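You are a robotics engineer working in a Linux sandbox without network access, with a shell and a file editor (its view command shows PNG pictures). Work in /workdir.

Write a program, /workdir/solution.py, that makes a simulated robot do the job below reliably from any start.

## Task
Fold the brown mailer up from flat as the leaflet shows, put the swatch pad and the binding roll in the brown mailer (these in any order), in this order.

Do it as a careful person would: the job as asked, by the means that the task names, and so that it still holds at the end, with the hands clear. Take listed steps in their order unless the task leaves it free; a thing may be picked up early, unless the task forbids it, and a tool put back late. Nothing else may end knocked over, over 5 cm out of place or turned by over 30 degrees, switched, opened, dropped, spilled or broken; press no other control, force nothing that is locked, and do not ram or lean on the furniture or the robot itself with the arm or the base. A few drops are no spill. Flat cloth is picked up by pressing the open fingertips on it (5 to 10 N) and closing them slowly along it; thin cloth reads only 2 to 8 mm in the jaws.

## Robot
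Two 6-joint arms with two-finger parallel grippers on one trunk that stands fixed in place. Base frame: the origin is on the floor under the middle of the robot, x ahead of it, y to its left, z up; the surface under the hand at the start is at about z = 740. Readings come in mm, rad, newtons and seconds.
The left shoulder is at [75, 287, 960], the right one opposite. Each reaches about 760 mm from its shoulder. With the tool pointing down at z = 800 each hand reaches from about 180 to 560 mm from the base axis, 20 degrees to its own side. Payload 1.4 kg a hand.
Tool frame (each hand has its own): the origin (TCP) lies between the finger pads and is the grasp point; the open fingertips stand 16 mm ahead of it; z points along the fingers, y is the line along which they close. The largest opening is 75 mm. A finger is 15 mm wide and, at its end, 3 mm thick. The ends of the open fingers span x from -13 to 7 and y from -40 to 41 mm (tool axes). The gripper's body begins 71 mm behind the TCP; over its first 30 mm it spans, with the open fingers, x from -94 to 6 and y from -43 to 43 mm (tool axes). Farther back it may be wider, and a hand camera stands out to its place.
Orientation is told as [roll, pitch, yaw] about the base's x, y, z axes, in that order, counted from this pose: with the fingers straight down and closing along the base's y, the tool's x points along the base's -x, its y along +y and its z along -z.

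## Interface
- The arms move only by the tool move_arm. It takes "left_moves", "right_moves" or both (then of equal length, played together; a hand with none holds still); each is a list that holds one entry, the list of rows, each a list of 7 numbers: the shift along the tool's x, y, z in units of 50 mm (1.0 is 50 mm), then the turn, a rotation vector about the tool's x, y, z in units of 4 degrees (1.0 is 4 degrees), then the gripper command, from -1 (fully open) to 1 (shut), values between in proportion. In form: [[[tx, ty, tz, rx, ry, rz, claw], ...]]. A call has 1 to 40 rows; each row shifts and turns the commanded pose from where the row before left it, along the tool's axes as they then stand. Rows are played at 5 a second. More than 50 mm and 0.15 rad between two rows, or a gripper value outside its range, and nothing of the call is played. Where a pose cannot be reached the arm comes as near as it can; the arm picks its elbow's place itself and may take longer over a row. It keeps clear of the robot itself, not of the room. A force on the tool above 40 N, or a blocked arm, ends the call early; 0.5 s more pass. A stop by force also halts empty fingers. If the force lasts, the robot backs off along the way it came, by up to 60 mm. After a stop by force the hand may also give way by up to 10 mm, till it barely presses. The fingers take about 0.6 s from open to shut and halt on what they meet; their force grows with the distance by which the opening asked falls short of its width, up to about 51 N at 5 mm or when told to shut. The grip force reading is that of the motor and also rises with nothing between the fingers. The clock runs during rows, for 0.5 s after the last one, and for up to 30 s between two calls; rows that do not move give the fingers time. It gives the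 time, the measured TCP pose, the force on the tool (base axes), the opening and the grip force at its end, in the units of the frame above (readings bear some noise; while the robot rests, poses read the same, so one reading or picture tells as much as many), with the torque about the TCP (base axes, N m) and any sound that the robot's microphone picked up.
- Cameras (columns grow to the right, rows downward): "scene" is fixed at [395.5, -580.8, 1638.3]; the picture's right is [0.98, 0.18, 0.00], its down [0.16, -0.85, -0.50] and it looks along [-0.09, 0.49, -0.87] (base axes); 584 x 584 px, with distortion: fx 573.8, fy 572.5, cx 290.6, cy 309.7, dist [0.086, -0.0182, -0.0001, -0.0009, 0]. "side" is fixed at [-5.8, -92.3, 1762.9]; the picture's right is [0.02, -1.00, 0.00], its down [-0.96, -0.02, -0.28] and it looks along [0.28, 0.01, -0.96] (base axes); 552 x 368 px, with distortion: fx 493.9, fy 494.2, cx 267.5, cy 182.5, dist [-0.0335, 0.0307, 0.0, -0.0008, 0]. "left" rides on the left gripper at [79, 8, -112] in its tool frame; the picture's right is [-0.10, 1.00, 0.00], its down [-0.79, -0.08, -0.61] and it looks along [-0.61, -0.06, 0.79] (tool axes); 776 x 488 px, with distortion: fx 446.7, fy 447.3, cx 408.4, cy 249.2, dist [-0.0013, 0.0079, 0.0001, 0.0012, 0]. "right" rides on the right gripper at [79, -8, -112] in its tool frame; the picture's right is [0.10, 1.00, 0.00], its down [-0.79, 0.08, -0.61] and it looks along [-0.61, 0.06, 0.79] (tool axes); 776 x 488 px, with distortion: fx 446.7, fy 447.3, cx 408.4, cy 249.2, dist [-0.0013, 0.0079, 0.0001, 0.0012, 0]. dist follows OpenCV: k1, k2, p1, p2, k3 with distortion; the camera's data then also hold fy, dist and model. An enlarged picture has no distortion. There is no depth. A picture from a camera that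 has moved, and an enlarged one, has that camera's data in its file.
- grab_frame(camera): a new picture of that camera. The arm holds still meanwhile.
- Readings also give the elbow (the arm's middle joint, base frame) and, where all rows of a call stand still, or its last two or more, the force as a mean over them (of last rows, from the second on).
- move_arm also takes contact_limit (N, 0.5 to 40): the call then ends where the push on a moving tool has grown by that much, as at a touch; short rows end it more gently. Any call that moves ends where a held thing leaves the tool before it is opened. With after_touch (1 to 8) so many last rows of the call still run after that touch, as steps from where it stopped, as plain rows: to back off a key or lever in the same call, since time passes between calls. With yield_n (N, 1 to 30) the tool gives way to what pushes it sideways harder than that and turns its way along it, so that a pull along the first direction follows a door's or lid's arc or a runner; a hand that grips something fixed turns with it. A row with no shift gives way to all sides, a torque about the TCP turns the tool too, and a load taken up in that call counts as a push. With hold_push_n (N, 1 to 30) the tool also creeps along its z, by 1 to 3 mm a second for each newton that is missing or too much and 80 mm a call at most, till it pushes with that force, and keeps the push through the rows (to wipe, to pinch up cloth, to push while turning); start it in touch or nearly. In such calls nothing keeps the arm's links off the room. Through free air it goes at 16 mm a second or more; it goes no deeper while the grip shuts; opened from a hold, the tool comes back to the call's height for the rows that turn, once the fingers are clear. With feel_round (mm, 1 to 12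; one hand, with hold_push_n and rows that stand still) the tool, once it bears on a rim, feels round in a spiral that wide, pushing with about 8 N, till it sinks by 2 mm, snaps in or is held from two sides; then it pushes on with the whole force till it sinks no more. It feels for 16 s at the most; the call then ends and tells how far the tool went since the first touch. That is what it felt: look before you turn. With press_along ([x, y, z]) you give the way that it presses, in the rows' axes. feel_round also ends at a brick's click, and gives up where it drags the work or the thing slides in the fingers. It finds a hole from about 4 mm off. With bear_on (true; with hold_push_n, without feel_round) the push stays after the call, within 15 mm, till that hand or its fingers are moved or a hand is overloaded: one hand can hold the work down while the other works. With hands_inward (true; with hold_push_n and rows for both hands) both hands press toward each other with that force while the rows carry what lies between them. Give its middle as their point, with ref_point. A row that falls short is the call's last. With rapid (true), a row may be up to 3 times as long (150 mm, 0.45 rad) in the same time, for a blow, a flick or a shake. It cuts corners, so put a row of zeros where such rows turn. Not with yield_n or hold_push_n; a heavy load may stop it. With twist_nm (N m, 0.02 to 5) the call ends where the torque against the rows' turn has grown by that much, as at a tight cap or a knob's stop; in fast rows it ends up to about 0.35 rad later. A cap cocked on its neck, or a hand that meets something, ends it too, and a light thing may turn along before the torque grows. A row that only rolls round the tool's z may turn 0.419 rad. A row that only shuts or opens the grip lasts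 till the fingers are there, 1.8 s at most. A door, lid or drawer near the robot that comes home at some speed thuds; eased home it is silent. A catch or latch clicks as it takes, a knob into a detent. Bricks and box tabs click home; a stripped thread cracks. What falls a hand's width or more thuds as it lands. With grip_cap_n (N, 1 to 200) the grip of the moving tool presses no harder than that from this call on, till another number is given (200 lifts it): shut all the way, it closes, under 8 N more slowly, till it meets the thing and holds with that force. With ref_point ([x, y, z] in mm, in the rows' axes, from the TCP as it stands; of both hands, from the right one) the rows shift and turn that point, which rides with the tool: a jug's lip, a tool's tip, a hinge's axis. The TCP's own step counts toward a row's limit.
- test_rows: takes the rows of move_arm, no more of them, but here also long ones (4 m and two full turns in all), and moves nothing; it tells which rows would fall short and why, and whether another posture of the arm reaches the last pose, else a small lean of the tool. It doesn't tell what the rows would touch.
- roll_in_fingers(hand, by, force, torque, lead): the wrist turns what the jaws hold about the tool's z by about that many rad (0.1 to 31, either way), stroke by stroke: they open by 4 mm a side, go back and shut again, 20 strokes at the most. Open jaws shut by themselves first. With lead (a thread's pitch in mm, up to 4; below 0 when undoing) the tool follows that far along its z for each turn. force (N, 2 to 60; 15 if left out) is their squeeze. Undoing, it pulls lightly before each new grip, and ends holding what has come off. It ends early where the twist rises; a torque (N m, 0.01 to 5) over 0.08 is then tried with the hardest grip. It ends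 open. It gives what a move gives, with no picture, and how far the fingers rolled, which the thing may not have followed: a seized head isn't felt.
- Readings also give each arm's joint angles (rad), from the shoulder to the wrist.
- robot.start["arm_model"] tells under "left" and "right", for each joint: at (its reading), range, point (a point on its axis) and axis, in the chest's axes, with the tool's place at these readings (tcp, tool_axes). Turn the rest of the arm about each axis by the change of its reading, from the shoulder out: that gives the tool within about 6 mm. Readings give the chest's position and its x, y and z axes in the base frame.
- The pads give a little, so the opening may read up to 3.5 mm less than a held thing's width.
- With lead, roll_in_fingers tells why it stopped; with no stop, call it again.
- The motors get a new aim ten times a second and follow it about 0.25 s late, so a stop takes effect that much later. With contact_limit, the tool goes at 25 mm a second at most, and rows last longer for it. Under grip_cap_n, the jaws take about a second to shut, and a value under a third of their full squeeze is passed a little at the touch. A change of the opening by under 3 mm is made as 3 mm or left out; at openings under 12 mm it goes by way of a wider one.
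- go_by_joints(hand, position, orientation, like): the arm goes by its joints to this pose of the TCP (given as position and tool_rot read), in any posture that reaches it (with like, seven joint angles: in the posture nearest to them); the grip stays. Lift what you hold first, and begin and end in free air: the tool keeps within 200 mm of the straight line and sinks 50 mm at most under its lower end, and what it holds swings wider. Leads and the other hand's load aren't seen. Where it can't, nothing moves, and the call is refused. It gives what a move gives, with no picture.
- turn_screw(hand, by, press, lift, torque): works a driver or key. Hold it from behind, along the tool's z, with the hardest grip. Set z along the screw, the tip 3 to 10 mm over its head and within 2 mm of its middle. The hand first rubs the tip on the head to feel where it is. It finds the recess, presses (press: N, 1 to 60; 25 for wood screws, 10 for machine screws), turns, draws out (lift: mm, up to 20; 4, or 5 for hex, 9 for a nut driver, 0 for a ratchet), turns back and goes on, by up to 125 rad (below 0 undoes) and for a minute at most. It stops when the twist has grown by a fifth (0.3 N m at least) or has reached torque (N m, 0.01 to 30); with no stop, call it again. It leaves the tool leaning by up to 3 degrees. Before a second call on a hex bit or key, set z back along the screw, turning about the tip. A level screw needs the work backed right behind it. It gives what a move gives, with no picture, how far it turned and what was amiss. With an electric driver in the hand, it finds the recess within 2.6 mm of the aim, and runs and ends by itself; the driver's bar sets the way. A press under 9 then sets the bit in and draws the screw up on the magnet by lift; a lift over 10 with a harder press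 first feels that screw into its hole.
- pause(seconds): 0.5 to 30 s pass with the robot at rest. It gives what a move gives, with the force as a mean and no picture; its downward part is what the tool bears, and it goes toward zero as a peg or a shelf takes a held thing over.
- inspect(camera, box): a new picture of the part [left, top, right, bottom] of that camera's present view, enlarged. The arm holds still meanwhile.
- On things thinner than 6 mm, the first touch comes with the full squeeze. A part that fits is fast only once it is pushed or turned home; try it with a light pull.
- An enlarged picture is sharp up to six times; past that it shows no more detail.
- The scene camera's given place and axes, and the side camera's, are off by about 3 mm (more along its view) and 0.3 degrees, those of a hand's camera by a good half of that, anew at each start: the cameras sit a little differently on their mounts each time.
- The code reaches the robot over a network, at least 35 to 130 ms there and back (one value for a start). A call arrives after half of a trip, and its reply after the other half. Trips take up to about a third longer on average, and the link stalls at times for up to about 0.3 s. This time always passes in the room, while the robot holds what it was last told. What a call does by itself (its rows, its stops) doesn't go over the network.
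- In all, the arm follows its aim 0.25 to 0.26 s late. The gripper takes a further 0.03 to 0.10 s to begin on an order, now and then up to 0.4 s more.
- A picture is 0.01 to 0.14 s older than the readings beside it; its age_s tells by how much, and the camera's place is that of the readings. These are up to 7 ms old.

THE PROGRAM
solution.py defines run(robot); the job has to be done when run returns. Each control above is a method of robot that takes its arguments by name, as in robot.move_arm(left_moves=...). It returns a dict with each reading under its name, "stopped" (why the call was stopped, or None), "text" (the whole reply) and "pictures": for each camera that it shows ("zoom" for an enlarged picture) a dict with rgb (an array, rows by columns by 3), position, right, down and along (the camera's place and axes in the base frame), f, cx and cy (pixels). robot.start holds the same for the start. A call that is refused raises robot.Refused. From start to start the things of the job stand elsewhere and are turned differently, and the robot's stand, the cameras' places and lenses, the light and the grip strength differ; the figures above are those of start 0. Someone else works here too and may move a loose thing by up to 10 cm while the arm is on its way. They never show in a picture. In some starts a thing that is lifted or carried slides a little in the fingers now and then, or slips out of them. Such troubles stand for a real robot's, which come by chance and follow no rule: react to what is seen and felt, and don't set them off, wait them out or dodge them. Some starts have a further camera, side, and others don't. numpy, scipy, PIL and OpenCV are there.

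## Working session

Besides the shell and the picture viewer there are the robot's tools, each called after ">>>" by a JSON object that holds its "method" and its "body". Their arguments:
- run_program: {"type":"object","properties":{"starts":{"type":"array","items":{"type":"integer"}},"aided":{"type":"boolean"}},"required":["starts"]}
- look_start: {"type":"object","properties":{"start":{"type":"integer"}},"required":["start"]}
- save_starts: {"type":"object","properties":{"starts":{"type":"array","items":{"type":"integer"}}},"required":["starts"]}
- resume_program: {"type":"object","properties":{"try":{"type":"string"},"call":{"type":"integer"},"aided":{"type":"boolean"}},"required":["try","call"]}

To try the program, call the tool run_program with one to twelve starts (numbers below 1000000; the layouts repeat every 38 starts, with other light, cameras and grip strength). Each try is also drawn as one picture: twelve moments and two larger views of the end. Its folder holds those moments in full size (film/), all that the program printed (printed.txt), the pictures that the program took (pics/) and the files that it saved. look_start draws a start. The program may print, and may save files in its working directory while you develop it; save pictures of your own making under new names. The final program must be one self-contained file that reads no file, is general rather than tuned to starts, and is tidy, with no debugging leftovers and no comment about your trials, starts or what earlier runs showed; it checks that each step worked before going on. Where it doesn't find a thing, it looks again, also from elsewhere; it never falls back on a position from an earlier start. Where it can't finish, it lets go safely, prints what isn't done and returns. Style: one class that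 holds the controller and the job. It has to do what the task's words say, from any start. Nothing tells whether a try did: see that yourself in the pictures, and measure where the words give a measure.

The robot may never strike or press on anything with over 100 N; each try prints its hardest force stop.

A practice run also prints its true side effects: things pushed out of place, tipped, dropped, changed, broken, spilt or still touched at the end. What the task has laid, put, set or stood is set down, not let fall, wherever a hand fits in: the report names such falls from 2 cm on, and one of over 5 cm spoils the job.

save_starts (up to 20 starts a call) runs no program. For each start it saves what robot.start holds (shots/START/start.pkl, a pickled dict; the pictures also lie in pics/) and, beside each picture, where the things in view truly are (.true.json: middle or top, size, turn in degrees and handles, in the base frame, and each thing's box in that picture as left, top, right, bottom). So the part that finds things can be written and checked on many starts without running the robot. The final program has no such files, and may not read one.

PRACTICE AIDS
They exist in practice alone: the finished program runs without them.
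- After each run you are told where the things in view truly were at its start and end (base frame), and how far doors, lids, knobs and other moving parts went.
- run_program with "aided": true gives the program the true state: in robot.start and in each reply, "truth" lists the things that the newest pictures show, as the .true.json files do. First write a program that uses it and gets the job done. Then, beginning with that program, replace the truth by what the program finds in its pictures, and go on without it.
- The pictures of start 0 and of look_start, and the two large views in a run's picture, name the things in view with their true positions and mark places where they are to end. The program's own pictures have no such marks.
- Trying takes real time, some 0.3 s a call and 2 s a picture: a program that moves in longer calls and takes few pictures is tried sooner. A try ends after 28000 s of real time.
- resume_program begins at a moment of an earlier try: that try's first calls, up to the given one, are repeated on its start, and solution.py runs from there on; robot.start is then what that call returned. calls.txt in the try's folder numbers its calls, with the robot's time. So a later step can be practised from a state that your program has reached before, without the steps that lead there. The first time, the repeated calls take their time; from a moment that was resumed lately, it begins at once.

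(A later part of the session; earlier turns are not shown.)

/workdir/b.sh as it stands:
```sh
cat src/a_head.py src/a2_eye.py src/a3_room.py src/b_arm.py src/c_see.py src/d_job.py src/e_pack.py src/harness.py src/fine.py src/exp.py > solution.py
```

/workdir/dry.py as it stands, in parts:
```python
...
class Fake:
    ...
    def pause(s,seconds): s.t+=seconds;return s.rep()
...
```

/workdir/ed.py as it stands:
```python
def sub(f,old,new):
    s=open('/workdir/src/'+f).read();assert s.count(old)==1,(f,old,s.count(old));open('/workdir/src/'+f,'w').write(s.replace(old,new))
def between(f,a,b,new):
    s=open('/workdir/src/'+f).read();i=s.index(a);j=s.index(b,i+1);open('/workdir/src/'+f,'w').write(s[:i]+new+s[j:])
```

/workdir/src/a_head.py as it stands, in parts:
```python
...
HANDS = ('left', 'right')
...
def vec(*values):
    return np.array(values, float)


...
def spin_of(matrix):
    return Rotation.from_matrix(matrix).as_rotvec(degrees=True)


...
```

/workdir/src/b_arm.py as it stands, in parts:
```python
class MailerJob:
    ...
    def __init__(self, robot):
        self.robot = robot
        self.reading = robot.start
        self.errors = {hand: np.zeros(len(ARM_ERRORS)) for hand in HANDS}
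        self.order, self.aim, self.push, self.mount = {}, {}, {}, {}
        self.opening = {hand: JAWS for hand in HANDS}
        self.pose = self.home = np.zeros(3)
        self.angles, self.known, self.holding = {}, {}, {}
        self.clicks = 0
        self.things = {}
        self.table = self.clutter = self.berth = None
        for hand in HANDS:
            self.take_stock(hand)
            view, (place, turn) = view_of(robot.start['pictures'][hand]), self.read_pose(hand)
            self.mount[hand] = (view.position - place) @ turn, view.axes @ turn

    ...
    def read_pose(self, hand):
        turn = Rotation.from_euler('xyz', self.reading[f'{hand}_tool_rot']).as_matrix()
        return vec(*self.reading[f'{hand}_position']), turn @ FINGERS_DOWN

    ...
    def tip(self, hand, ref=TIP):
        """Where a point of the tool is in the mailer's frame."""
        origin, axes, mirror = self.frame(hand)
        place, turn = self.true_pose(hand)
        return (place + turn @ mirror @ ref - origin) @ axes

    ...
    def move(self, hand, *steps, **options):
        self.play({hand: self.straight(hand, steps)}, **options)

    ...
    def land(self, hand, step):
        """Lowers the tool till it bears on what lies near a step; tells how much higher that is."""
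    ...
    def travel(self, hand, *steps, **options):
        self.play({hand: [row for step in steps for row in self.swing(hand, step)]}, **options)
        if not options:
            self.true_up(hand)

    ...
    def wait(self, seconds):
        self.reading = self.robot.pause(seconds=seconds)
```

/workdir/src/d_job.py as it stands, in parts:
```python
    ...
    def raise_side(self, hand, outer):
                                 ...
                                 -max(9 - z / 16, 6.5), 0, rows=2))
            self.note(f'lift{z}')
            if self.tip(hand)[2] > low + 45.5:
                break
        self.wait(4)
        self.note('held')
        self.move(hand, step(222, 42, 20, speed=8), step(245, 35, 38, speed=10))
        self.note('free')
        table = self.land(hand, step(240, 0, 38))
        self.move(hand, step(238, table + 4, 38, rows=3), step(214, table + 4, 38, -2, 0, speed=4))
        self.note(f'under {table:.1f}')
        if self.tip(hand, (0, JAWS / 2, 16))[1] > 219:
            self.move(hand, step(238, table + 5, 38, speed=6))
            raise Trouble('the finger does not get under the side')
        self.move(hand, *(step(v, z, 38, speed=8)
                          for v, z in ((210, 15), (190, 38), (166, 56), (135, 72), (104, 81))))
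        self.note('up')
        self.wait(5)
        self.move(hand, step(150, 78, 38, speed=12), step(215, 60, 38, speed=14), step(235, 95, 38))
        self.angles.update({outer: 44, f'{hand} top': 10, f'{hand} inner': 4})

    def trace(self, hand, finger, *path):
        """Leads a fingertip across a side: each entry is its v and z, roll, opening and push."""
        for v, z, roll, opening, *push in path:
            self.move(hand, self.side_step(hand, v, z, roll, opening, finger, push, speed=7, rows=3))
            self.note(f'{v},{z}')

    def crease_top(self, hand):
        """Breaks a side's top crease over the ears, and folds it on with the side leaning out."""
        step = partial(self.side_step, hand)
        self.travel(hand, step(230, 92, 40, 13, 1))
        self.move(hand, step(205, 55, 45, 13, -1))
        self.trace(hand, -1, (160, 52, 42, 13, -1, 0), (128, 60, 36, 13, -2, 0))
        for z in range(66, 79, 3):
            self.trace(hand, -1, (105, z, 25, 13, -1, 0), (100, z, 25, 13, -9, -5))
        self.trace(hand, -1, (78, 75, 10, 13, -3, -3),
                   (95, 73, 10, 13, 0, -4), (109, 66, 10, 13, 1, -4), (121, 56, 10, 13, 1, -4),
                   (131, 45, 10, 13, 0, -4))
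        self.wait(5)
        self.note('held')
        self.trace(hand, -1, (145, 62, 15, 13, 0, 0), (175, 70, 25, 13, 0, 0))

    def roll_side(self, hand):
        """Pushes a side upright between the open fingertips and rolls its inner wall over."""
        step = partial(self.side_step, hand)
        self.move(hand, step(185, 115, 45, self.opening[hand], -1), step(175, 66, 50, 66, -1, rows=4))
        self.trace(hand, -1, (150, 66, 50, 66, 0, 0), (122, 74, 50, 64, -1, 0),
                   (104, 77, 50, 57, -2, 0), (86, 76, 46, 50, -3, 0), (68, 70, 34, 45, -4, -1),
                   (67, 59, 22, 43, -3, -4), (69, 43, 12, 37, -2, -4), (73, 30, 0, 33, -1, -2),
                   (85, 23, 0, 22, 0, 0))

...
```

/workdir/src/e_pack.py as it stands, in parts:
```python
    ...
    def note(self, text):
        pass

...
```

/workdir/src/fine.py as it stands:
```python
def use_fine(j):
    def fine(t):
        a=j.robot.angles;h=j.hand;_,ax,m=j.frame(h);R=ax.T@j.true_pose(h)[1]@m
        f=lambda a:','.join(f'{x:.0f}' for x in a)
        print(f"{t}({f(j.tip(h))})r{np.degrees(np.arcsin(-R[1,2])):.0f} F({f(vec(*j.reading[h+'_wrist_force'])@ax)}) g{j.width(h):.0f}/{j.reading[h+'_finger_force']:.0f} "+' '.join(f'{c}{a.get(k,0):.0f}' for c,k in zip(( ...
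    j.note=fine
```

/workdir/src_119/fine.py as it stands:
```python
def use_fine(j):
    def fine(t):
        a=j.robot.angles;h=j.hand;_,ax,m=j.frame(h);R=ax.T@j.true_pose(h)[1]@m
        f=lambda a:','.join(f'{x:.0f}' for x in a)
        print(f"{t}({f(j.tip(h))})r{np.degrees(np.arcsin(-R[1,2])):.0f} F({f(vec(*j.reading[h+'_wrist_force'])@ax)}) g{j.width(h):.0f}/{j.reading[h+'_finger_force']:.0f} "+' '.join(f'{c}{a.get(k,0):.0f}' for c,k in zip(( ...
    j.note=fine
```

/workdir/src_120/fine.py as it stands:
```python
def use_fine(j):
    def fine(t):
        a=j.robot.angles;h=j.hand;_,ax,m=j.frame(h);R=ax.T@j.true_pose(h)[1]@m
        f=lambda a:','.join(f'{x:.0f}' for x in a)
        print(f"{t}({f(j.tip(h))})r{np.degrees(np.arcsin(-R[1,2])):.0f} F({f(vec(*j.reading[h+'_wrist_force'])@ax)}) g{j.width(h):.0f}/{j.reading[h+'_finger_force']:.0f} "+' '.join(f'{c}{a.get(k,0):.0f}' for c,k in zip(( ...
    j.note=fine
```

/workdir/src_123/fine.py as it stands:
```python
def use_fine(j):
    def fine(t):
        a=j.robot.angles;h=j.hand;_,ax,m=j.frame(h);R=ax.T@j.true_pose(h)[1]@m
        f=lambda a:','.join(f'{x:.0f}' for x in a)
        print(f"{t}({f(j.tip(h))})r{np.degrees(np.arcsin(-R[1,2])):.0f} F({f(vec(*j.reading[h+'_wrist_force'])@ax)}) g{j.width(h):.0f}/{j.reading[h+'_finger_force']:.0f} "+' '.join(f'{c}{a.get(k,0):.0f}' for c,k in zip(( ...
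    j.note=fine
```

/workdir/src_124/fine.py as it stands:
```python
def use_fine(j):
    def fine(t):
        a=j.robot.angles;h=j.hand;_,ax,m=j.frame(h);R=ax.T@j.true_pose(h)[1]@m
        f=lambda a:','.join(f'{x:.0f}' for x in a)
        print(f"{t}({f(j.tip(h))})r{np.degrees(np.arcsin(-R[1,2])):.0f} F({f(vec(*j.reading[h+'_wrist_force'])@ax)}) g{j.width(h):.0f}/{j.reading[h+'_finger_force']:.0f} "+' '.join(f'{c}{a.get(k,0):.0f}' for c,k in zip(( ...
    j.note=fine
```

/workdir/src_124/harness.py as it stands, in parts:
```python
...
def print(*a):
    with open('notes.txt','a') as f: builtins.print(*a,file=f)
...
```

```bash
cd /workdir; cut -c1-100 runs/128_start1/notes.txt | head -45
```

```text
resumed /workdir/runs/127_start1/states.pkl 15
== stage 15 at 960.5
true(-68,222,147)r8 F(-1,0,-1) g75/0 o31 t8 i40 fe95 be93 F86 B90 
look0 n137 a0.89 (-69,222,150)r7 F(-2,0,-0) g75/0 o31 t8 i40 fe95 be93 F86 B90 
160,52(-15,164,50)r41 F(0,2,-1) g13/0 o38 t10 i45 fe95 be93 F86 B90 
128,60(-15,129,62)r37 F(-1,3,6) g13/1 o77 t9 i40 fe95 be93 F86 B90 
105,66(-16,113,66)r24 F(-1,6,7) g13/0 o91 t11 i40 fe95 be97 F86 B90 
100,66(-14,114,63)r22 F(-1,13,11) g13/0 o91 t49 i40 fe107 be117 F86 B90 
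105,69(-15,112,67)r24 F(1,1,-1) g13/0 o90 t24 i40 fe95 be94 F86 B90 
100,69(-14,104,69)r25 F(-0,10,6) g14/2 o91 t32 i40 fe102 be108 F86 B90 
105,72(-16,108,73)r25 F(1,0,1) g13/0 o85 t27 i43 fe95 be93 F86 B90 
100,72(-15,104,71)r25 F(-2,6,4) g13/2 o91 t32 i40 fe96 be100 F85 B90 
105,75(-17,109,75)r25 F(1,2,-1) g13/0 o83 t25 i42 fe95 be93 F85 B90 
100,75(-18,94,78)r27 F(1,1,1) g13/0 o90 t24 i42 fe95 be93 F85 B90 
105,78(-19,107,78)r25 F(1,-0,-0) g13/0 o74 t28 i50 fe95 be93 F85 B90 
100,78(-18,94,80)r27 F(-2,1,0) g13/0 o84 t27 i45 fe95 be93 F85 B90 
78,75(-19,80,76)r11 F(-2,1,2) g13/0 o90 t30 i49 fe95 be93 F85 B90 
95,73(-19,103,72)r9 F(2,-0,1) g13/0 o66 t40 i66 fe95 be93 F85 B90 
109,66(-19,119,64)r9 F(-1,0,2) g13/0 o48 t43 i77 fe95 be93 F85 B90 
121,56(-19,130,58)r9 F(1,1,11) g13/0 o33 t45 i81 fe81 be93 F87 B90 
131,45(-19,140,45)r9 F(-1,0,3) g13/0 o18 t46 i93 fe83 be93 F86 B90 
held(-19,140,45)r9 F(0,1,2) g13/0 o18 t46 i94 fe83 be93 F86 B90 
145,62(-17,152,61)r14 F(1,1,-0) g13/0 o25 t32 i72 fe83 be93 F86 B90 
175,70(-15,181,70)r24 F(-2,-1,-0) g13/0 o30 t24 i54 fe83 be93 F86 B90 
150,66(-16,173,41)r48 F(2,1,-1) g66/0 o33 t24 i54 fe83 be93 F86 B90 
122,74(-16,142,51)r48 F(1,1,0) g63/0 o57 t27 i60 fe84 be93 F85 B90 
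104,77(-16,121,57)r49 F(0,1,-1) g57/0 o66 t28 i61 fe86 be93 F85 B90 
86,76(-16,102,61)r46 F(0,1,0) g50/1 o76 t27 i61 fe87 be93 F85 B90 
68,70(-16,91,57)r32 F(1,6,2) g45/2 o90 t28 i63 fe91 be93 F84 B90 
67,59(-16,89,51)r21 F(-1,2,1) g42/1 o90 t35 i78 fe91 be93 F84 B90 
69,43(-16,90,40)r11 F(-1,2,4) g35/2 o90 t42 i93 fe91 be93 F84 B90 
73,30(-16,91,32)r-0 F(-3,3,2) g33/2 o90 t44 i103 fe91 be93 F84 B88 
85,23(-16,98,26)r-1 F(-0,-1,2) g21/2 o90 t44 i120 fe91 be92 F84 B88 
pinch(-16,102,25)r-1 F(2,0,1) g8/55 o90 t57 i123 fe90 be90 F85 B88 
regrip(-17,104,24)r-0 F(1,1,-1) g8/30 o90 t58 i122 fe90 be90 F85 B88 
slide26(-13,103,25)r0 F(-1,-1,28) g8/29 o90 t59 i120 fe90 be90 F85 B88 
slide22(-14,104,24)r0 F(-3,-1,30) g8/30 o90 t60 i120 fe90 be90 F85 B88 
slide19(-14,104,23)r0 F(0,-1,31) g8/29 o90 t60 i119 fe90 be90 F85 B88 
slide17(-14,104,23)r0 F(-1,-1,31) g8/30 o90 t61 i119 fe90 be90 F85 B88 
slide15(-14,104,23)r0 F(-3,-1,33) g8/30 o90 t61 i119 fe90 be90 F85 B88 
slide13(-14,104,23)r0 F(-1,-0,32) g8/30 o90 t61 i119 fe90 be90 F85 B88 
press14(-11,96,68)r1 F(0,-1,21) g0/42 o52 t37 i84 fe95 be89 F85 B88 
press22(-12,95,68)r1 F(-1,-0,25) g0/42 o52 t35 i86 fe95 be90 F86 B88 
TROUBLE the tabs of the left side do not click home(-70,222,148)r7 F(2,1,0) g0/42 o52 t34 i71 fe95 b
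EXC Trouble the tabs of the left side do not click home ['<lambda>:2015', 'persist:1872']
```

```bash
cd /workdir && cat > src/exp.py <<'E'
LAST=15
def setup(j):
    use_fine(j)
    p=j.persist
    j.persist=lambda s,a=1:p(s,a)
    def crease_top(hand):
        step = partial(j.side_step, hand)
        j.travel(hand, step(230, 92, 40, 28, 1))
        j.move(hand, step(205, 36, 48, 28, 1))
        j.trace(hand, 1, (170, 42, 48, 28, -1, 0), (140, 50, 48, 28, -2, 0), (104,54,48,28,-4,0), (104,53,35,24,-4,-5), (104,50,18,19,-3,-10), (104,44,5,16,-2,-12))
        j.wait(4);j.note('held')
        j.trace(hand,1,(104,32,0,15,-1,-12), (104,23,0,15,-1,-10))
    j.crease_top=crease_top
    j.roll_side=lambda hand:None
E
sh b.sh
```

```text
(no output)
```

>>> {"method": "resume_program", "body": {"try": "124_start1", "call": 503, "aided": true}}

```text
start 1: the program ran to its end; ended at 1019 s after 46 calls; force stops 0; side effects: mailer is still touched; picture: runs/129_start1/film.png
truly, at the start (base frame, mm): brown mailer middle [464.0, 191.0, 741.0], turned -67.0 degrees; swatch pad middle [602.0, -92.0, 752.0], turned 32.0 degrees; brown mailer inside top [468.0, 192.0, 743.0], turned -67.0 degrees; binding roll middle [468.0, -134.0, 756.0], turned 87.0 degrees; brown mailer left front ear middle [329.0, 272.0, 741.0], turned to -0.0 degrees (shut 90.0, open 0.0); brown mailer front wall middle [379.0, 154.0, 741.0], turned to 0.0 degrees (shut 90.0, open 0.0); brown mailer left outer wall middle [412.0, 312.0, 741.0], turned to 0.0 degrees (shut 90.0, open 0.0); brown mailer left wall top middle [399.0, 342.0, 741.0], turned to 0.0 degrees (shut 90.0, open 0.0); brown mailer left inner wall middle [386.0, 371.0, 741.0], turned to 0.0 degrees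 (shut 90.0, open 0.0); tray middle [489.0, -335.0, 767.0], turned -90.0 degrees; brown mailer left back ear middle [497.0, 345.0, 741.0], turned to 0.0 degrees (shut 90.0, open 0.0); cloth middle [480.0, -679.0, 741.0], its own corners [[345.0, -492.0, 741.0], [346.0, -852.0, 742.0], [606.0, -861.0, 741.0], [605.0, -501.0, 741.0]], 100% lying open; brown mailer right front ear middle [431.0, 36.0, 741.0], turned to -0.0 degrees (shut 90.0, open 0.0); brown mailer back wall middle [550.0, 228.0, 741.0], turned to -0.0 degrees (shut 90.0, open 0.0); brown mailer right outer wall middle [517.0, 69.0, 741.0], turned to 0.0 degrees (shut 90.0, open 0.0); green tag middle [655.0, -520.0, 780.0], turned -90.0 degrees
truly, at the end (base frame, mm): brown mailer middle [456.0, 162.0, 741.0], turned -85.0 degrees; swatch pad middle [602.0, -92.0, 752.0], turned 32.0 degrees; brown mailer inside top [460.0, 162.0, 743.0], turned -85.0 degrees; binding roll middle [468.0, -134.0, 756.0], turned 87.0 degrees; brown mailer right back ear middle [500.0, 64.0, 770.0], turned to 87.1 degrees (shut 90.0, open 0.0); brown mailer right front ear middle [427.0, 60.0, 771.0], turned to 91.8 degrees (shut 90.0, open 0.0); brown mailer back wall middle [520.0, 167.0, 771.0], turned to 89.5 degrees (shut 90.0, open 0.0); brown mailer front wall middle [390.0, 156.0, 770.0], turned to 86.0 degrees (shut 90.0, open 0.0); brown mailer right outer wall middle [467.0, 30.0, 742.0], turned to 0.4 degrees (shut 90.0, open 0.0); brown mailer right wall top middle [470.0, -3.0, 742.0], turned to 0.0 degrees (shut 90.0, open 0.0); brown mailer lid middle [526.0, 168.0, 862.0], turned to -5.0 degrees (shut 90.0, open 0.0); brown mailer right lid wing middle [536.0, 55.0, 863.0], turned to -1.0 degrees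 (shut 90.0, open 0.0); brown mailer left back ear middle [483.0, 265.0, 770.0], turned to 89.4 degrees (shut 90.0, open 0.0); brown mailer left front ear middle [410.0, 258.0, 771.0], turned to 90.4 degrees (shut 90.0, open 0.0); brown mailer right inner wall middle [473.0, -34.0, 742.0], turned to -0.0 degrees (shut 90.0, open 0.0); brown mailer left inner wall middle [446.0, 274.0, 801.0], turned to 80.1 degrees (shut 90.0, open 0.0)
truly, parts that move: brown mailer left front ear turns from 90 (shut) to 0 (open) degrees: -0 at the start, -0 to 104.4 on the way, 90.4 at the end; brown mailer front wall turns from 90 (shut) to 0 (open) degrees: 0 at the start, 0 to 86.4 on the way, 86 at the end; brown mailer left outer wall turns from 90 (shut) to 0 (open) degrees: 0 at the start, 0 to 91.1 on the way, 50.8 at the end; brown mailer left wall top turns from 90 (shut) to 0 (open) degrees: 0 at the start, 0 to 60.7 on the way, 34 at the end; brown mailer left inner wall turns from 90 (shut) to 0 (open) degrees: 0 at the start, 0 to 136 on the way, 80.1 at the end; brown mailer left back ear turns from 90 (shut) to 0 (open) degrees: 0 at the start, 0 to 112.1 on the way, 89.4 at the end; brown mailer right front ear turns from 90 (shut) to 0 (open) degrees: -0 at the start, -0 to 91.9 on the way, 91.8 at the end; brown mailer back wall turns from 90 (shut) to 0 (open) degrees: -0 at the start, -0 to 90.7 on the way, 89.5 at the end
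```

```bash
cd /workdir; cut -c1-100 runs/129_start1/notes.txt | head -45
```

```text
resumed /workdir/runs/128_start1/states.pkl 15
== stage 15 at 960.5
true(-68,222,147)r8 F(-1,0,-1) g75/0 o31 t8 i40 fe95 be93 F86 B90 
look0 n138 a0.89 (-70,222,150)r7 F(-2,0,-0) g75/0 o31 t8 i40 fe95 be93 F86 B90 
170,42(-15,160,55)r46 F(1,2,-2) g28/0 o47 t9 i42 fe95 be93 F86 B90 
140,50(-15,129,63)r47 F(-2,1,2) g28/0 o75 t9 i42 fe95 be93 F86 B90 
104,54(-15,97,66)r46 F(-2,11,5) g29/3 o91 t12 i52 fe104 be112 F86 B90 
104,53(-15,96,62)r34 F(-0,7,8) g23/2 o91 t21 i79 fe104 be112 F86 B90 
104,50(-14,97,54)r17 F(-0,3,7) g18/3 o91 t20 i123 fe94 be97 F86 B90 
brush(-13,98,50)r11 F(0,1,2) g17/1 o90 t19 i133 fe90 be90 F86 B90 
104,44(-6,94,47)r6 F(-0,6,3) g16/6 o90 t21 i136 fe90 be90 F86 B90 
held(-5,94,47)r6 F(1,5,4) g16/6 o90 t21 i136 fe90 be90 F86 B90 
104,32(6,89,42)r4 F(-0,7,15) g16/8 o90 t25 i134 fe90 be90 F86 B91 
104,23(6,89,37)r3 F(-7,8,17) g16/8 o90 t26 i134 fe90 be90 F86 B91 
pinch(13,91,38)r0 F(2,2,8) g10/35 o90 t54 i124 fe90 be90 F86 B91 
regrip(10,94,37)r-0 F(3,0,0) g11/23 o90 t53 i124 fe90 be90 F86 B90 
slide26(14,93,37)r-0 F(-1,1,28) g10/25 o90 t58 i122 fe90 be90 F86 B90 
slide22(14,94,36)r0 F(-2,-1,30) g10/24 o90 t60 i120 fe90 be90 F86 B90 
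slide19(14,94,36)r0 F(-2,-1,31) g10/24 o90 t60 i119 fe90 be90 F86 B90 
slide17(14,94,36)r0 F(-2,-1,30) g10/23 o90 t60 i119 fe90 be90 F86 B90 
slide15(14,94,36)r0 F(-2,-2,30) g10/24 o90 t60 i119 fe90 be90 F86 B90 
slide13(14,94,36)r0 F(-2,-1,31) g10/24 o90 t61 i119 fe90 be90 F86 B90 
press14(-14,97,66)r0 F(1,1,24) g0/42 o51 t34 i87 fe90 be89 F86 B90 
press22(-13,97,67)r0 F(0,0,28) g0/43 o51 t34 i87 fe90 be89 F86 B90 
true(-66,218,150)r7 F(2,-0,0) g0/43 o51 t34 i80 fe90 be89 F86 B90 
TROUBLE the tabs of the left side do not click home(-69,220,150)r7 F(2,-0,-1) g0/42 o51 t34 i80 fe90
EXC Trouble the tabs of the left side do not click home ['<lambda>:2015', 'persist:1872']
end(-69,220,150)r7 F(2,-0,-1) g0/42 o51 t34 i80 fe90 be89 F86 B90 
end(23,40,11)r20 F(2,5,19) g50/0 o0 t0 i-0 fe92 be87 F86 B90 
```

```bash
cd /workdir && cat >> src/exp.py <<'E'
    old=j.send
    def send(orders,options):
        before={h:j.read_pose(h) for h in HANDS};ob=dict(j.order)
        r=old(orders,options)
        if r[0] or j.__dict__.get('after',0)>0:
            j.after=3 if r[0] else j.after-1
            print('STOP',r[0],{h:len(o) for h,o in orders.items()})
            for h in HANDS:
                p,R=j.read_pose(h);o=j.order[h]
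                print('   ',h,'moved',(p-before[h][0]).round(1),spin_of(before[h][1].T@R).round(1),'read-order',(p-o.place).round(1),spin_of(o.turn.T@R).round(1),'F',j.reading[h+'_wrist_force'])
            if r[0]:
                print([k for k in j.reading])
                for k in range(2):
                    q=j.robot.pause(seconds=.5);print('     later',[(vec(*q[h+'_position'])-j.read_pose(h)[0]).round(1) for h in HANDS],[q[h+'_wrist_force'] for h in HANDS])
        return r
    j.send=send
    j.pinch_side=j.press_side=lambda *a:None
E
sh b.sh
```

```text
(no output)
```

>>> {"method": "resume_program", "body": {"try": "124_start1", "call": 503, "aided": false}}

```text
start 1: the program ran to its end; ended at 988 s after 18 calls; force stops 0; side effects: mailer right side is still touched; mailer right front ear is still touched; mailer right back ear is still touched; picture: runs/130_start1/film.png
truly, at the start (base frame, mm): brown mailer middle [464.0, 191.0, 741.0], turned -67.0 degrees; swatch pad middle [602.0, -92.0, 752.0], turned 32.0 degrees; brown mailer inside top [468.0, 192.0, 743.0], turned -67.0 degrees; binding roll middle [468.0, -134.0, 756.0], turned 87.0 degrees; brown mailer left front ear middle [329.0, 272.0, 741.0], turned to -0.0 degrees (shut 90.0, open 0.0); brown mailer front wall middle [379.0, 154.0, 741.0], turned to 0.0 degrees (shut 90.0, open 0.0); brown mailer left outer wall middle [412.0, 312.0, 741.0], turned to 0.0 degrees (shut 90.0, open 0.0); brown mailer left wall top middle [399.0, 342.0, 741.0], turned to 0.0 degrees (shut 90.0, open 0.0); brown mailer left inner wall middle [386.0, 371.0, 741.0], turned to 0.0 degrees (shut 90.0, open 0.0); tray middle [489.0, -335.0, 767.0], turned -90.0 degrees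; brown mailer left back ear middle [497.0, 345.0, 741.0], turned to 0.0 degrees (shut 90.0, open 0.0); cloth middle [480.0, -679.0, 741.0], its own corners [[345.0, -492.0, 741.0], [346.0, -852.0, 742.0], [606.0, -861.0, 741.0], [605.0, -501.0, 741.0]], 100% lying open; brown mailer right front ear middle [431.0, 36.0, 741.0], turned to -0.0 degrees (shut 90.0, open 0.0); brown mailer back wall middle [550.0, 228.0, 741.0], turned to -0.0 degrees (shut 90.0, open 0.0); brown mailer right outer wall middle [517.0, 69.0, 741.0], turned to 0.0 degrees (shut 90.0, open 0.0); green tag middle [655.0, -520.0, 780.0], turned -90.0 degrees
truly, at the end (base frame, mm): brown mailer middle [398.0, 268.0, 741.0], turned -79.0 degrees; swatch pad middle [602.0, -92.0, 752.0], turned 32.0 degrees; brown mailer inside top [402.0, 269.0, 743.0], turned -79.0 degrees; binding roll middle [468.0, -134.0, 756.0], turned 87.0 degrees; brown mailer right outer wall middle [423.0, 138.0, 743.0], turned to 3.6 degrees (shut 90.0, open 0.0); brown mailer right back ear middle [476.0, 157.0, 772.0], turned to 32.7 degrees (shut 90.0, open 0.0); brown mailer right wall top middle [429.0, 106.0, 745.0], turned to 1.0 degrees (shut 90.0, open 0.0); brown mailer right front ear middle [380.0, 150.0, 770.0], turned to 62.7 degrees (shut 90.0, open 0.0); brown mailer right inner wall middle [435.0, 75.0, 748.0], turned to 1.0 degrees (shut 90.0, open 0.0); brown mailer left inner wall middle [375.0, 389.0, 811.0], turned to 86.0 degrees (shut 90.0, open 0.0); brown mailer right lid wing middle [514.0, 175.0, 859.0], turned to -1.4 degrees (shut 90.0, open 0.0); brown mailer back wall middle [467.0, 281.0, 770.0], turned to 76.8 degrees (shut 90.0, open 0.0); brown mailer left wall top middle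 [371.0, 407.0, 790.0], turned to 0.3 degrees (shut 90.0, open 0.0); brown mailer left front ear middle [343.0, 360.0, 771.0], turned to 89.4 degrees (shut 90.0, open 0.0); brown mailer front wall middle [334.0, 256.0, 770.0], turned to 87.3 degrees (shut 90.0, open 0.0); brown mailer left lid wing middle [470.0, 397.0, 860.0], turned to 3.4 degrees (shut 90.0, open 0.0)
truly, parts that move: brown mailer left front ear turns from 90 (shut) to 0 (open) degrees: -0 at the start, -0 to 104.7 on the way, 89.4 at the end; brown mailer front wall turns from 90 (shut) to 0 (open) degrees: 0 at the start, 0 to 87.3 on the way, 87.3 at the end; brown mailer left outer wall turns from 90 (shut) to 0 (open) degrees: 0 at the start, 0 to 91.1 on the way, 90.4 at the end; brown mailer left wall top turns from 90 (shut) to 0 (open) degrees: 0 at the start, -5 to 21.5 on the way, 0.3 at the end; brown mailer left inner wall turns from 90 (shut) to 0 (open) degrees: 0 at the start, 0 to 147.7 on the way, 86 at the end; brown mailer left back ear turns from 90 (shut) to 0 (open) degrees: 0 at the start, 0 to 112.4 on the way, 90 at the end; brown mailer right front ear turns from 90 (shut) to 0 (open) degrees: -0 at the start, -0 to 91.9 on the way, 62.7 at the end; brown mailer back wall turns from 90 (shut) to 0 (open) degrees: -0 at the start, -0 to 90.6 on the way, 76.8 at the end
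```

```bash
cd /workdir; cut -c1-400 runs/130_start1/notes.txt | sed -n 8,45p
```

```text
104,53(-15,96,61)r34 F(0,8,9) g23/3 o31 t8 i40 fe95 be93 F86 B90 
104,50(-15,97,52)r17 F(-0,2,4) g19/2 o31 t8 i40 fe95 be93 F86 B90 
104,44(-8,95,48)r6 F(-1,6,6) g16/4 o31 t8 i40 fe95 be93 F86 B90 
held(-7,95,48)r6 F(0,5,7) g16/4 o31 t8 i40 fe95 be93 F86 B90 
104,32(7,90,41)r3 F(-2,7,14) g17/6 o31 t8 i40 fe95 be93 F86 B90 
104,23(8,90,37)r3 F(-9,11,21) g17/9 o31 t8 i40 fe95 be93 F86 B90 
true(-41,200,150)r12 F(7,-11,-8) g13/42 o31 t8 i40 fe95 be93 F86 B90 
TROUBLE the tabs of the left side do not click home(-53,208,150)r11 F(1,0,1) g0/31 o31 t8 i40 fe95 be93 F86 B90 
EXC Trouble the tabs of the left side do not click home ['<lambda>:2015', 'persist:1872']
end(-53,208,150)r11 F(1,0,1) g0/31 o31 t8 i40 fe95 be93 F86 B90 
end(12,-6,26)r32 F(-1,-0,2) g50/0 o0 t0 i-0 fe92 be87 F86 B90 
```

```bash
cd /workdir && cat > src/exp.py <<'E'
LAST=15
def setup(j):
    use_fine(j)
    p=j.persist
    j.persist=lambda s,a=1:p(s,a)
    def crease_top(hand):
        step = partial(j.side_step, hand)
        j.travel(hand, step(230, 92, 40, 13, 1))
        j.move(hand, step(205, 55, 45, 13, -1))
        j.trace(hand, -1, (160, 52, 42, 13, -1, 0), (128, 60, 36, 13, -2, 0))
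        for z in range(66, 76, 3):
            j.trace(hand, -1, (105, z, 20, 13, -1, 0), (100, z, 15, 13, -9, -5), (98, z-3, 10, 13, -7, -14), (98, z-5, 5, 13, -4, -18))
        j.trace(hand, -1, (95, 76, 10, 13, -2, 0),(80, 72, 10, 13, -3, -3),
                   (95, 70, 10, 13, 0, -4), (109, 64, 10, 13, 1, -4), (121, 55, 10, 13, 1, -4),
                   (131, 45, 10, 13, 0, -4))
        j.wait(5);j.note('held')
        j.trace(hand, -1, (145, 62, 15, 13, 0, 0), (175, 70, 25, 13, 0, 0))
    j.crease_top=crease_top
E
sh b.sh
```

```text
(no output)
```

>>> {"method": "resume_program", "body": {"try": "124_start1", "call": 503, "aided": true}}

```text
start 1: the program ran to its end; ended at 1025 s after 46 calls; force stops 0; side effects: mailer is still touched; mailer left front ear is still touched; mailer flap is still touched; picture: runs/131_start1/film.png
truly, at the start (base frame, mm): brown mailer middle [464.0, 191.0, 741.0], turned -67.0 degrees; swatch pad middle [602.0, -92.0, 752.0], turned 32.0 degrees; brown mailer inside top [468.0, 192.0, 743.0], turned -67.0 degrees; binding roll middle [468.0, -134.0, 756.0], turned 87.0 degrees; brown mailer left front ear middle [329.0, 272.0, 741.0], turned to -0.0 degrees (shut 90.0, open 0.0); brown mailer front wall middle [379.0, 154.0, 741.0], turned to 0.0 degrees (shut 90.0, open 0.0); brown mailer left outer wall middle [412.0, 312.0, 741.0], turned to 0.0 degrees (shut 90.0, open 0.0); brown mailer left wall top middle [399.0, 342.0, 741.0], turned to 0.0 degrees (shut 90.0, open 0.0); brown mailer left inner wall middle [386.0, 371.0, 741.0], turned to 0.0 degrees (shut 90.0, open 0.0); tray middle [489.0, -335.0, 767.0], turned -90.0 degrees; brown mailer left back ear middle [497.0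, 345.0, 741.0], turned to 0.0 degrees (shut 90.0, open 0.0); cloth middle [480.0, -679.0, 741.0], its own corners [[345.0, -492.0, 741.0], [346.0, -852.0, 742.0], [606.0, -861.0, 741.0], [605.0, -501.0, 741.0]], 100% lying open; brown mailer right front ear middle [431.0, 36.0, 741.0], turned to -0.0 degrees (shut 90.0, open 0.0); brown mailer back wall middle [550.0, 228.0, 741.0], turned to -0.0 degrees (shut 90.0, open 0.0); brown mailer right outer wall middle [517.0, 69.0, 741.0], turned to 0.0 degrees (shut 90.0, open 0.0); green tag middle [655.0, -520.0, 780.0], turned -90.0 degrees
truly, at the end (base frame, mm): brown mailer middle [443.0, 167.0, 741.0], turned -76.0 degrees; swatch pad middle [602.0, -92.0, 752.0], turned 32.0 degrees; brown mailer inside top [447.0, 168.0, 743.0], turned -76.0 degrees; binding roll middle [468.0, -134.0, 756.0], turned 87.0 degrees; brown mailer left front ear middle [383.0, 254.0, 772.0], turned to 90.9 degrees (shut 90.0, open 0.0); brown mailer left outer wall middle [412.0, 295.0, 748.0], turned to 12.4 degrees (shut 90.0, open 0.0); brown mailer left back ear middle [456.0, 271.0, 771.0], turned to 92.9 degrees (shut 90.0, open 0.0); brown mailer left inner wall middle [406.0, 316.0, 788.0], turned to 37.8 degrees (shut 90.0, open 0.0); brown mailer left wall top middle [405.0, 323.0, 757.0], turned to 56.9 degrees (shut 90.0, open 0.0); brown mailer right back ear middle [503.0, 77.0, 771.0], turned to 87.0 degrees (shut 90.0, open 0.0); brown mailer right front ear middle [430.0, 61.0, 772.0], turned to 91.7 degrees (shut 90.0, open 0.0); brown mailer back wall middle [507.0, 182.0, 771.0], turned to 86.9 degrees (shut 90.0, open 0.0); brown mailer front wall middle [379.0, 151.0, 770.0], turned to 85.0 degrees (shut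 90.0, open 0.0); brown mailer right outer wall middle [475.0, 38.0, 742.0], turned to 0.3 degrees (shut 90.0, open 0.0); brown mailer right wall top middle [482.0, 7.0, 742.0], turned to 0.0 degrees (shut 90.0, open 0.0); brown mailer left lid wing middle [486.0, 294.0, 863.0], turned to 4.6 degrees (shut 90.0, open 0.0)
truly, parts that move: brown mailer left front ear turns from 90 (shut) to 0 (open) degrees: -0 at the start, -0 to 108.2 on the way, 90.9 at the end; brown mailer front wall turns from 90 (shut) to 0 (open) degrees: 0 at the start, 0 to 86.1 on the way, 85 at the end; brown mailer left outer wall turns from 90 (shut) to 0 (open) degrees: 0 at the start, -0.2 to 91.3 on the way, 12.4 at the end; brown mailer left wall top turns from 90 (shut) to 0 (open) degrees: 0 at the start, 0 to 104.6 on the way, 56.9 at the end; brown mailer left inner wall turns from 90 (shut) to 0 (open) degrees: 0 at the start, 0 to 65.5 on the way, 37.8 at the end; brown mailer left back ear turns from 90 (shut) to 0 (open) degrees: 0 at the start, 0 to 116.9 on the way, 92.9 at the end; brown mailer right front ear turns from 90 (shut) to 0 (open) degrees: -0 at the start, -0 to 91.9 on the way, 91.7 at the end; brown mailer back wall turns from 90 (shut) to 0 (open) degrees: -0 at the start, -0 to 90.5 on the way, 86.9 at the end
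```

```bash
cd /workdir; cut -c1-70 runs/131_start1/notes.txt | head -50
```

```text
resumed /workdir/runs/130_start1/states.pkl 15
== stage 15 at 960.5
true(-68,222,147)r8 F(-1,0,-1) g75/0 o31 t8 i40 fe95 be93 F86 B90 
look0 n138 a0.88 (-69,222,149)r7 F(-3,1,-1) g75/0 o31 t8 i40 fe95 be93
160,52(-15,164,51)r41 F(1,2,-0) g13/0 o38 t10 i45 fe95 be93 F86 B90 
128,60(-15,128,63)r37 F(1,4,4) g13/1 o78 t9 i40 fe95 be93 F86 B90 
105,66(-16,114,67)r19 F(-2,6,9) g13/0 o91 t11 i40 fe95 be97 F86 B90 
100,66(-13,116,64)r12 F(-1,13,9) g12/0 o91 t57 i40 fe107 be117 F86 B90
98,63(-12,109,66)r9 F(-1,11,23) g13/0 o91 t80 i21 fe108 be117 F86 B90 
98,61(-14,107,64)r4 F(-1,7,28) g13/0 o91 t85 i14 fe108 be114 F86 B90 
105,69(-15,111,68)r20 F(-0,0,1) g13/0 o86 t49 i31 fe95 be93 F86 B90 
100,69(-14,103,68)r16 F(-1,7,4) g14/2 o91 t63 i33 fe96 be98 F86 B90 
98,66(-13,96,69)r12 F(-0,4,17) g13/0 o91 t81 i33 fe96 be98 F86 B90 
98,64(-12,94,69)r8 F(-2,1,25) g13/0 o91 t95 i33 fe94 be97 F86 B90 
105,72(-16,110,71)r20 F(-0,0,1) g13/0 o76 t52 i33 fe90 be93 F86 B90 
100,72(-16,90,75)r19 F(-2,0,-1) g13/0 o79 t53 i37 fe90 be93 F86 B90 
98,69(-16,92,69)r13 F(-0,1,4) g13/0 o68 t68 i48 fe89 be93 F86 B90 
98,67(-15,90,69)r9 F(-1,-0,16) g13/0 o68 t67 i48 fe89 be93 F86 B90 
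105,75(-17,109,74)r20 F(1,-0,-1) g13/0 o52 t60 i45 fe86 be93 F86 B90 
100,75(-17,89,78)r19 F(-2,0,0) g13/0 o64 t57 i43 fe86 be93 F86 B90 
98,72(-18,92,71)r13 F(-2,0,4) g13/0 o53 t68 i50 fe86 be93 F86 B90 
98,70(-17,90,71)r9 F(1,-1,12) g13/0 o54 t64 i54 fe88 be93 F86 B90 
95,76(-15,97,77)r11 F(-1,-0,-1) g13/0 o52 t61 i46 fe84 be93 F86 B90 
80,72(-15,83,73)r11 F(0,-0,1) g13/0 o62 t63 i45 fe86 be93 F85 B90 
95,70(-15,103,70)r10 F(-0,0,1) g13/0 o40 t68 i51 fe86 be93 F85 B90 
109,64(-15,118,63)r9 F(0,-1,1) g13/0 o22 t70 i54 fe86 be93 F85 B90 
121,55(-14,132,54)r9 F(1,-1,2) g13/1 o6 t70 i55 fe86 be93 F85 B90 
131,45(-13,138,47)r10 F(-1,0,16) g11/55 o-0 t62 i66 fe86 be93 F85 B90 
held(-13,138,48)r10 F(-0,0,16) g10/55 o-0 t62 i66 fe86 be93 F85 B90 
145,62(-14,153,61)r14 F(1,-1,-1) g13/0 o10 t53 i41 fe86 be93 F85 B90 
175,70(-15,181,69)r24 F(-0,-1,-0) g13/0 o11 t36 i29 fe86 be93 F85 B90 
150,66(-14,173,41)r48 F(2,2,-0) g66/1 o2 t53 i41 fe86 be93 F85 B90 
122,74(-16,146,48)r47 F(-1,4,0) g63/0 o12 t49 i38 fe86 be93 F85 B90 
104,77(-9,138,46)r43 F(0,11,3) g58/3 o11 t105 i36 fe86 be93 F85 B90 
86,76(-12,105,58)r44 F(2,2,-0) g50/0 o18 t99 i51 fe100 be101 F85 B90 
68,70(-15,83,61)r34 F(2,1,-0) g44/0 o22 t92 i53 fe103 be108 F85 B89 
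67,59(-15,84,52)r22 F(-0,0,-0) g44/0 o15 t95 i57 fe95 be96 F85 B89 
69,43(-16,84,41)r13 F(-2,-1,2) g36/0 o12 t99 i60 fe96 be97 F85 B89 
73,30(-15,87,31)r1 F(-1,0,1) g33/0 o12 t102 i62 fe98 be98 F85 B88 
85,23(-12,94,25)r1 F(2,-2,1) g22/0 o4 t93 i57 fe95 be93 F85 B87 
pinch(-11,98,22)r-0 F(-0,2,0) g2/55 o12 t57 i38 fe91 be93 F85 B87 
TROUBLE the side is not between the fingers(-11,98,22)r-0 F(-0,2,0) g2
EXC Trouble the side is not between the fingers ['<lambda>:2015', 'per
end(-11,98,22)r-0 F(-0,2,0) g2/55 o12 t57 i38 fe91 be93 F85 B87 
end(17,34,12)r22 F(-2,3,19) g50/0 o0 t0 i-0 fe92 be87 F85 B87 
```

```bash
cd /workdir && cat > e1.py <<'E'
from ed import *
between('d_job.py',"""    def crease_top(self, hand):""","""    def roll_side(self, hand):""",'''    def crease_top(self, hand):
        """Pushes a side upright, feels up it for its narrow top strip and presses that over."""
        step = partial(self.side_step, hand)
        self.travel(hand, step(230, 92, 40, 13, 1))
        self.move(hand, step(205, 55, 45, 13, -1))
        self.trace(hand, -1, (160, 50, 42, 13, -1, 0), (128, 56, 36, 13, -2, 0))
        for z in np.arange(61, 71, 3) + self.level[hand]:
            self.trace(hand, -1, (108, z, 20, 13, -1, 0), (103, z, 15, 13, -8, -5))
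            if self.tip(hand)[1] < 98:
                break
            self.trace(hand, -1, (100, z - 3, 10, 13, -7, -14), (98, z - 5, 5, 13, -4, -18))
            self.wait(4)
            self.note('held')
        self.trace(hand, -1, (110, 76, 15, 13, 0, 0), (175, 85, 25, 13, 0, 0))

''')
sub('d_job.py',"""        table = self.land(hand, step(240, 0, 38))
""","""        table = self.level[hand] = self.land(hand, step(240, 0, 38))
""")
sub('d_job.py',"""        self.move(hand, *(step(v, z, 38, speed=8)
                          for v, z in ((210, 15), (190, 38), (166, 56), (135, 72), (104, 81))))""",
"""        self.move(hand, *(step(v, table + z, 38, speed=8)
                          for v, z in ((211, 14), (195, 33), (176, 58), (143, 73), (104, 78))))""")
sub('b_arm.py',"""        self.clicks = 0
""","""        self.level = dict.fromkeys(HANDS, 0)
        self.clicks = 0
""")
E
python3 e1.py && cat > src/exp.py <<'E'
LAST=15
def setup(j):
    use_fine(j)
    p=j.persist
    j.persist=lambda s,a=1:p(s,a)
    j.level['left']=5.2
E
sed -i "s/self.note(f'{v},{z}')/self.note(f'{v},{z:.0f}')/" src/d_job.py; sh b.sh; python3 smoke.py 124_28 14 | tail -1;python3 smoke.py 124_1 14 | tail -1
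```

```text
resume 124_start28 [['388', '800.5']]
resume 124_start1 [['470', '912.0']]
```

>>> {"method": "resume_program", "body": {"try": "124_start1", "call": 503, "aided": true}}

```text
start 1: the program ran to its end; ended at 1037 s after 57 calls; force stops 0; side effects: mailer is still touched; mailer front is still touched; picture: runs/132_start1/film.png
truly, at the start (base frame, mm): brown mailer middle [464.0, 191.0, 741.0], turned -67.0 degrees; swatch pad middle [602.0, -92.0, 752.0], turned 32.0 degrees; brown mailer inside top [468.0, 192.0, 743.0], turned -67.0 degrees; binding roll middle [468.0, -134.0, 756.0], turned 87.0 degrees; brown mailer left front ear middle [329.0, 272.0, 741.0], turned to -0.0 degrees (shut 90.0, open 0.0); brown mailer front wall middle [379.0, 154.0, 741.0], turned to 0.0 degrees (shut 90.0, open 0.0); brown mailer left outer wall middle [412.0, 312.0, 741.0], turned to 0.0 degrees (shut 90.0, open 0.0); brown mailer left wall top middle [399.0, 342.0, 741.0], turned to 0.0 degrees (shut 90.0, open 0.0); brown mailer left inner wall middle [386.0, 371.0, 741.0], turned to 0.0 degrees (shut 90.0, open 0.0); tray middle [489.0, -335.0, 767.0], turned -90.0 degrees; brown mailer left back ear middle [497.0, 345.0, 741.0], turned to 0.0 degrees (shut 90.0, open 0.0); cloth middle [480.0, -679.0, 741.0], its own corners [[345.0, -492.0, 741.0], [346.0, -852.0, 742.0], [606.0, -861.0, 741.0], [605.0, -501.0, 741.0]], 100% lying open; brown mailer right front ear middle [431.0, 36.0, 741.0], turned to -0.0 degrees (shut 90.0, open 0.0); brown mailer back wall middle [550.0, 228.0, 741.0], turned to -0.0 degrees (shut 90.0, open 0.0); brown mailer right outer wall middle [517.0, 69.0, 741.0], turned to 0.0 degrees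 (shut 90.0, open 0.0); green tag middle [655.0, -520.0, 780.0], turned -90.0 degrees
truly, at the end (base frame, mm): brown mailer middle [466.0, 159.0, 741.0], turned -87.0 degrees; swatch pad middle [602.0, -92.0, 752.0], turned 32.0 degrees; brown mailer inside top [470.0, 159.0, 743.0], turned -87.0 degrees; binding roll middle [468.0, -134.0, 756.0], turned 87.0 degrees; brown mailer right back ear middle [508.0, 60.0, 769.0], turned to 87.1 degrees (shut 90.0, open 0.0); brown mailer right front ear middle [434.0, 58.0, 772.0], turned to 91.8 degrees (shut 90.0, open 0.0); brown mailer back wall middle [530.0, 163.0, 771.0], turned to 90.4 degrees (shut 90.0, open 0.0); brown mailer front wall middle [399.0, 155.0, 770.0], turned to 84.1 degrees (shut 90.0, open 0.0); brown mailer right outer wall middle [474.0, 26.0, 742.0], turned to 0.7 degrees (shut 90.0, open 0.0); brown mailer right wall top middle [476.0, -6.0, 742.0], turned to -0.0 degrees (shut 90.0, open 0.0); brown mailer lid middle [534.0, 163.0, 862.0], turned to -4.4 degrees (shut 90.0, open 0.0); brown mailer left inner wall middle [460.0, 255.0, 772.0], turned to 98.6 degrees (shut 90.0, open 0.0); brown mailer right lid wing middle [541.0, 50.0, 863.0], turned to -1.0 degrees (shut 90.0, open 0.0); brown mailer left outer wall middle [460.0, 262.0, 771.0], turned to 89.6 degrees (shut 90.0, open 0.0); brown mailer left back ear middle [495.0, 261.0, 769.0], turned to 89.6 degrees (shut 90.0, open 0.0); brown mailer left wall top middle [460.0, 259.0, 800.0], turned to 80.6 degrees (shut 90.0, open 0.0)
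truly, parts that move: brown mailer left front ear turns from 90 (shut) to 0 (open) degrees: -0 at the start, -0 to 107.9 on the way, 89.8 at the end; brown mailer front wall turns from 90 (shut) to 0 (open) degrees: 0 at the start, 0 to 86.9 on the way, 84.1 at the end; brown mailer left outer wall turns from 90 (shut) to 0 (open) degrees: 0 at the start, 0 to 91.3 on the way, 89.6 at the end; brown mailer left wall top turns from 90 (shut) to 0 (open) degrees: 0 at the start, 0 to 97.9 on the way, 80.6 at the end; brown mailer left inner wall turns from 90 (shut) to 0 (open) degrees: 0 at the start, 0 to 106.9 on the way, 98.6 at the end; brown mailer left back ear turns from 90 (shut) to 0 (open) degrees: 0 at the start, 0 to 116.9 on the way, 89.6 at the end; brown mailer right front ear turns from 90 (shut) to 0 (open) degrees: -0 at the start, -0 to 91.9 on the way, 91.8 at the end; brown mailer back wall turns from 90 (shut) to 0 (open) degrees: -0 at the start, -0 to 91.3 on the way, 90.4 at the end
```

```bash
cd /workdir; cut -c1-70 runs/132_start1/notes.txt | head -50
```

```text
resumed /workdir/runs/131_start1/states.pkl 15
== stage 15 at 960.5
true(-68,222,148)r8 F(1,0,0) g75/0 o31 t8 i40 fe95 be93 F86 B90 
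look0 n138 a0.87 (-70,221,150)r7 F(-2,0,-0) g75/0 o31 t8 i40 fe95 be93
160,50(-15,165,48)r41 F(0,2,-0) g13/0 o37 t10 i46 fe95 be93 F86 B90 
128,56(-15,125,62)r38 F(1,4,8) g13/2 o81 t8 i40 fe95 be93 F86 B90 
108,66(-16,115,67)r20 F(-1,4,6) g13/0 o90 t8 i40 fe95 be93 F86 B90 
103,66(-14,117,66)r13 F(-2,14,15) g12/0 o91 t30 i40 fe107 be117 F86 B9
100,63(-12,110,66)r9 F(0,10,22) g13/0 o91 t79 i25 fe108 be117 F86 B90 
98,61(-13,107,64)r4 F(-1,6,26) g13/0 o91 t84 i16 fe108 be113 F86 B90 
held(-13,107,64)r4 F(-1,5,28) g13/0 o91 t87 i16 fe106 be108 F87 B90 
108,69(-16,113,68)r20 F(1,0,1) g13/0 o82 t53 i31 fe95 be93 F86 B90 
103,69(-14,101,69)r17 F(-2,4,3) g13/1 o91 t62 i32 fe95 be95 F86 B90 
100,66(-12,95,69)r13 F(-0,3,14) g13/0 o91 t92 i32 fe94 be95 F86 B90 
98,64(-12,92,68)r8 F(-0,0,22) g13/0 o91 t96 i32 fe94 be95 F86 B90 
held(-12,92,68)r8 F(-1,1,21) g13/0 o91 t98 i32 fe94 be95 F86 B90 
108,72(-16,113,71)r20 F(2,1,0) g13/0 o68 t60 i32 fe89 be89 F86 B90 
103,72(-17,95,73)r18 F(-0,0,0) g13/0 o71 t62 i37 fe89 be89 F86 B90 
110,76(-16,116,75)r15 F(-0,-0,-1) g13/0 o50 t62 i40 fe89 be89 F86 B90 
175,85(-15,181,84)r24 F(-1,-1,0) g13/0 o48 t57 i38 fe89 be89 F86 B90 
150,66(-16,172,41)r48 F(2,1,-2) g66/0 o48 t57 i38 fe89 be89 F86 B90 
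122,74(-16,143,50)r48 F(1,2,-1) g63/0 o48 t57 i38 fe89 be89 F86 B90 
104,77(-16,121,58)r49 F(-0,1,1) g57/0 o56 t58 i38 fe89 be89 F86 B90 
86,76(-16,101,60)r45 F(2,2,-1) g50/0 o76 t57 i38 fe89 be89 F86 B90 
68,70(-16,91,56)r32 F(-1,5,0) g45/1 o90 t57 i38 fe90 be90 F86 B90 
67,59(-16,89,50)r21 F(-1,2,0) g42/0 o90 t69 i42 fe90 be90 F86 B90 
69,43(-14,90,40)r12 F(1,4,3) g36/1 o90 t83 i51 fe90 be90 F86 B90 
73,30(11,81,39)r4 F(1,7,6) g33/0 o88 t86 i64 fe89 be90 F86 B91 
85,23(13,84,34)r4 F(-1,3,5) g22/9 o89 t90 i74 fe90 be90 F86 B91 
pinch(20,88,34)r-0 F(0,2,9) g11/54 o90 t74 i107 fe90 be90 F85 B91 
regrip(15,91,33)r0 F(-2,-0,0) g12/22 o90 t79 i102 fe90 be90 F84 B90 
slide26(19,90,33)r0 F(0,-1,28) g11/25 o90 t81 i100 fe90 be90 F84 B90 C
press14(-11,99,67)r1 F(0,1,24) g0/42 o90 t81 i99 fe90 be90 F84 B90 
press22(-12,99,67)r0 F(-0,0,26) g0/42 o90 t81 i99 fe90 be90 F84 B90 
look1 n139 a0.94 (-131,216,148)r6 F(1,0,-0) g0/42 o90 t81 i99 fe90 be9
== stage 16 at 1036.7
```

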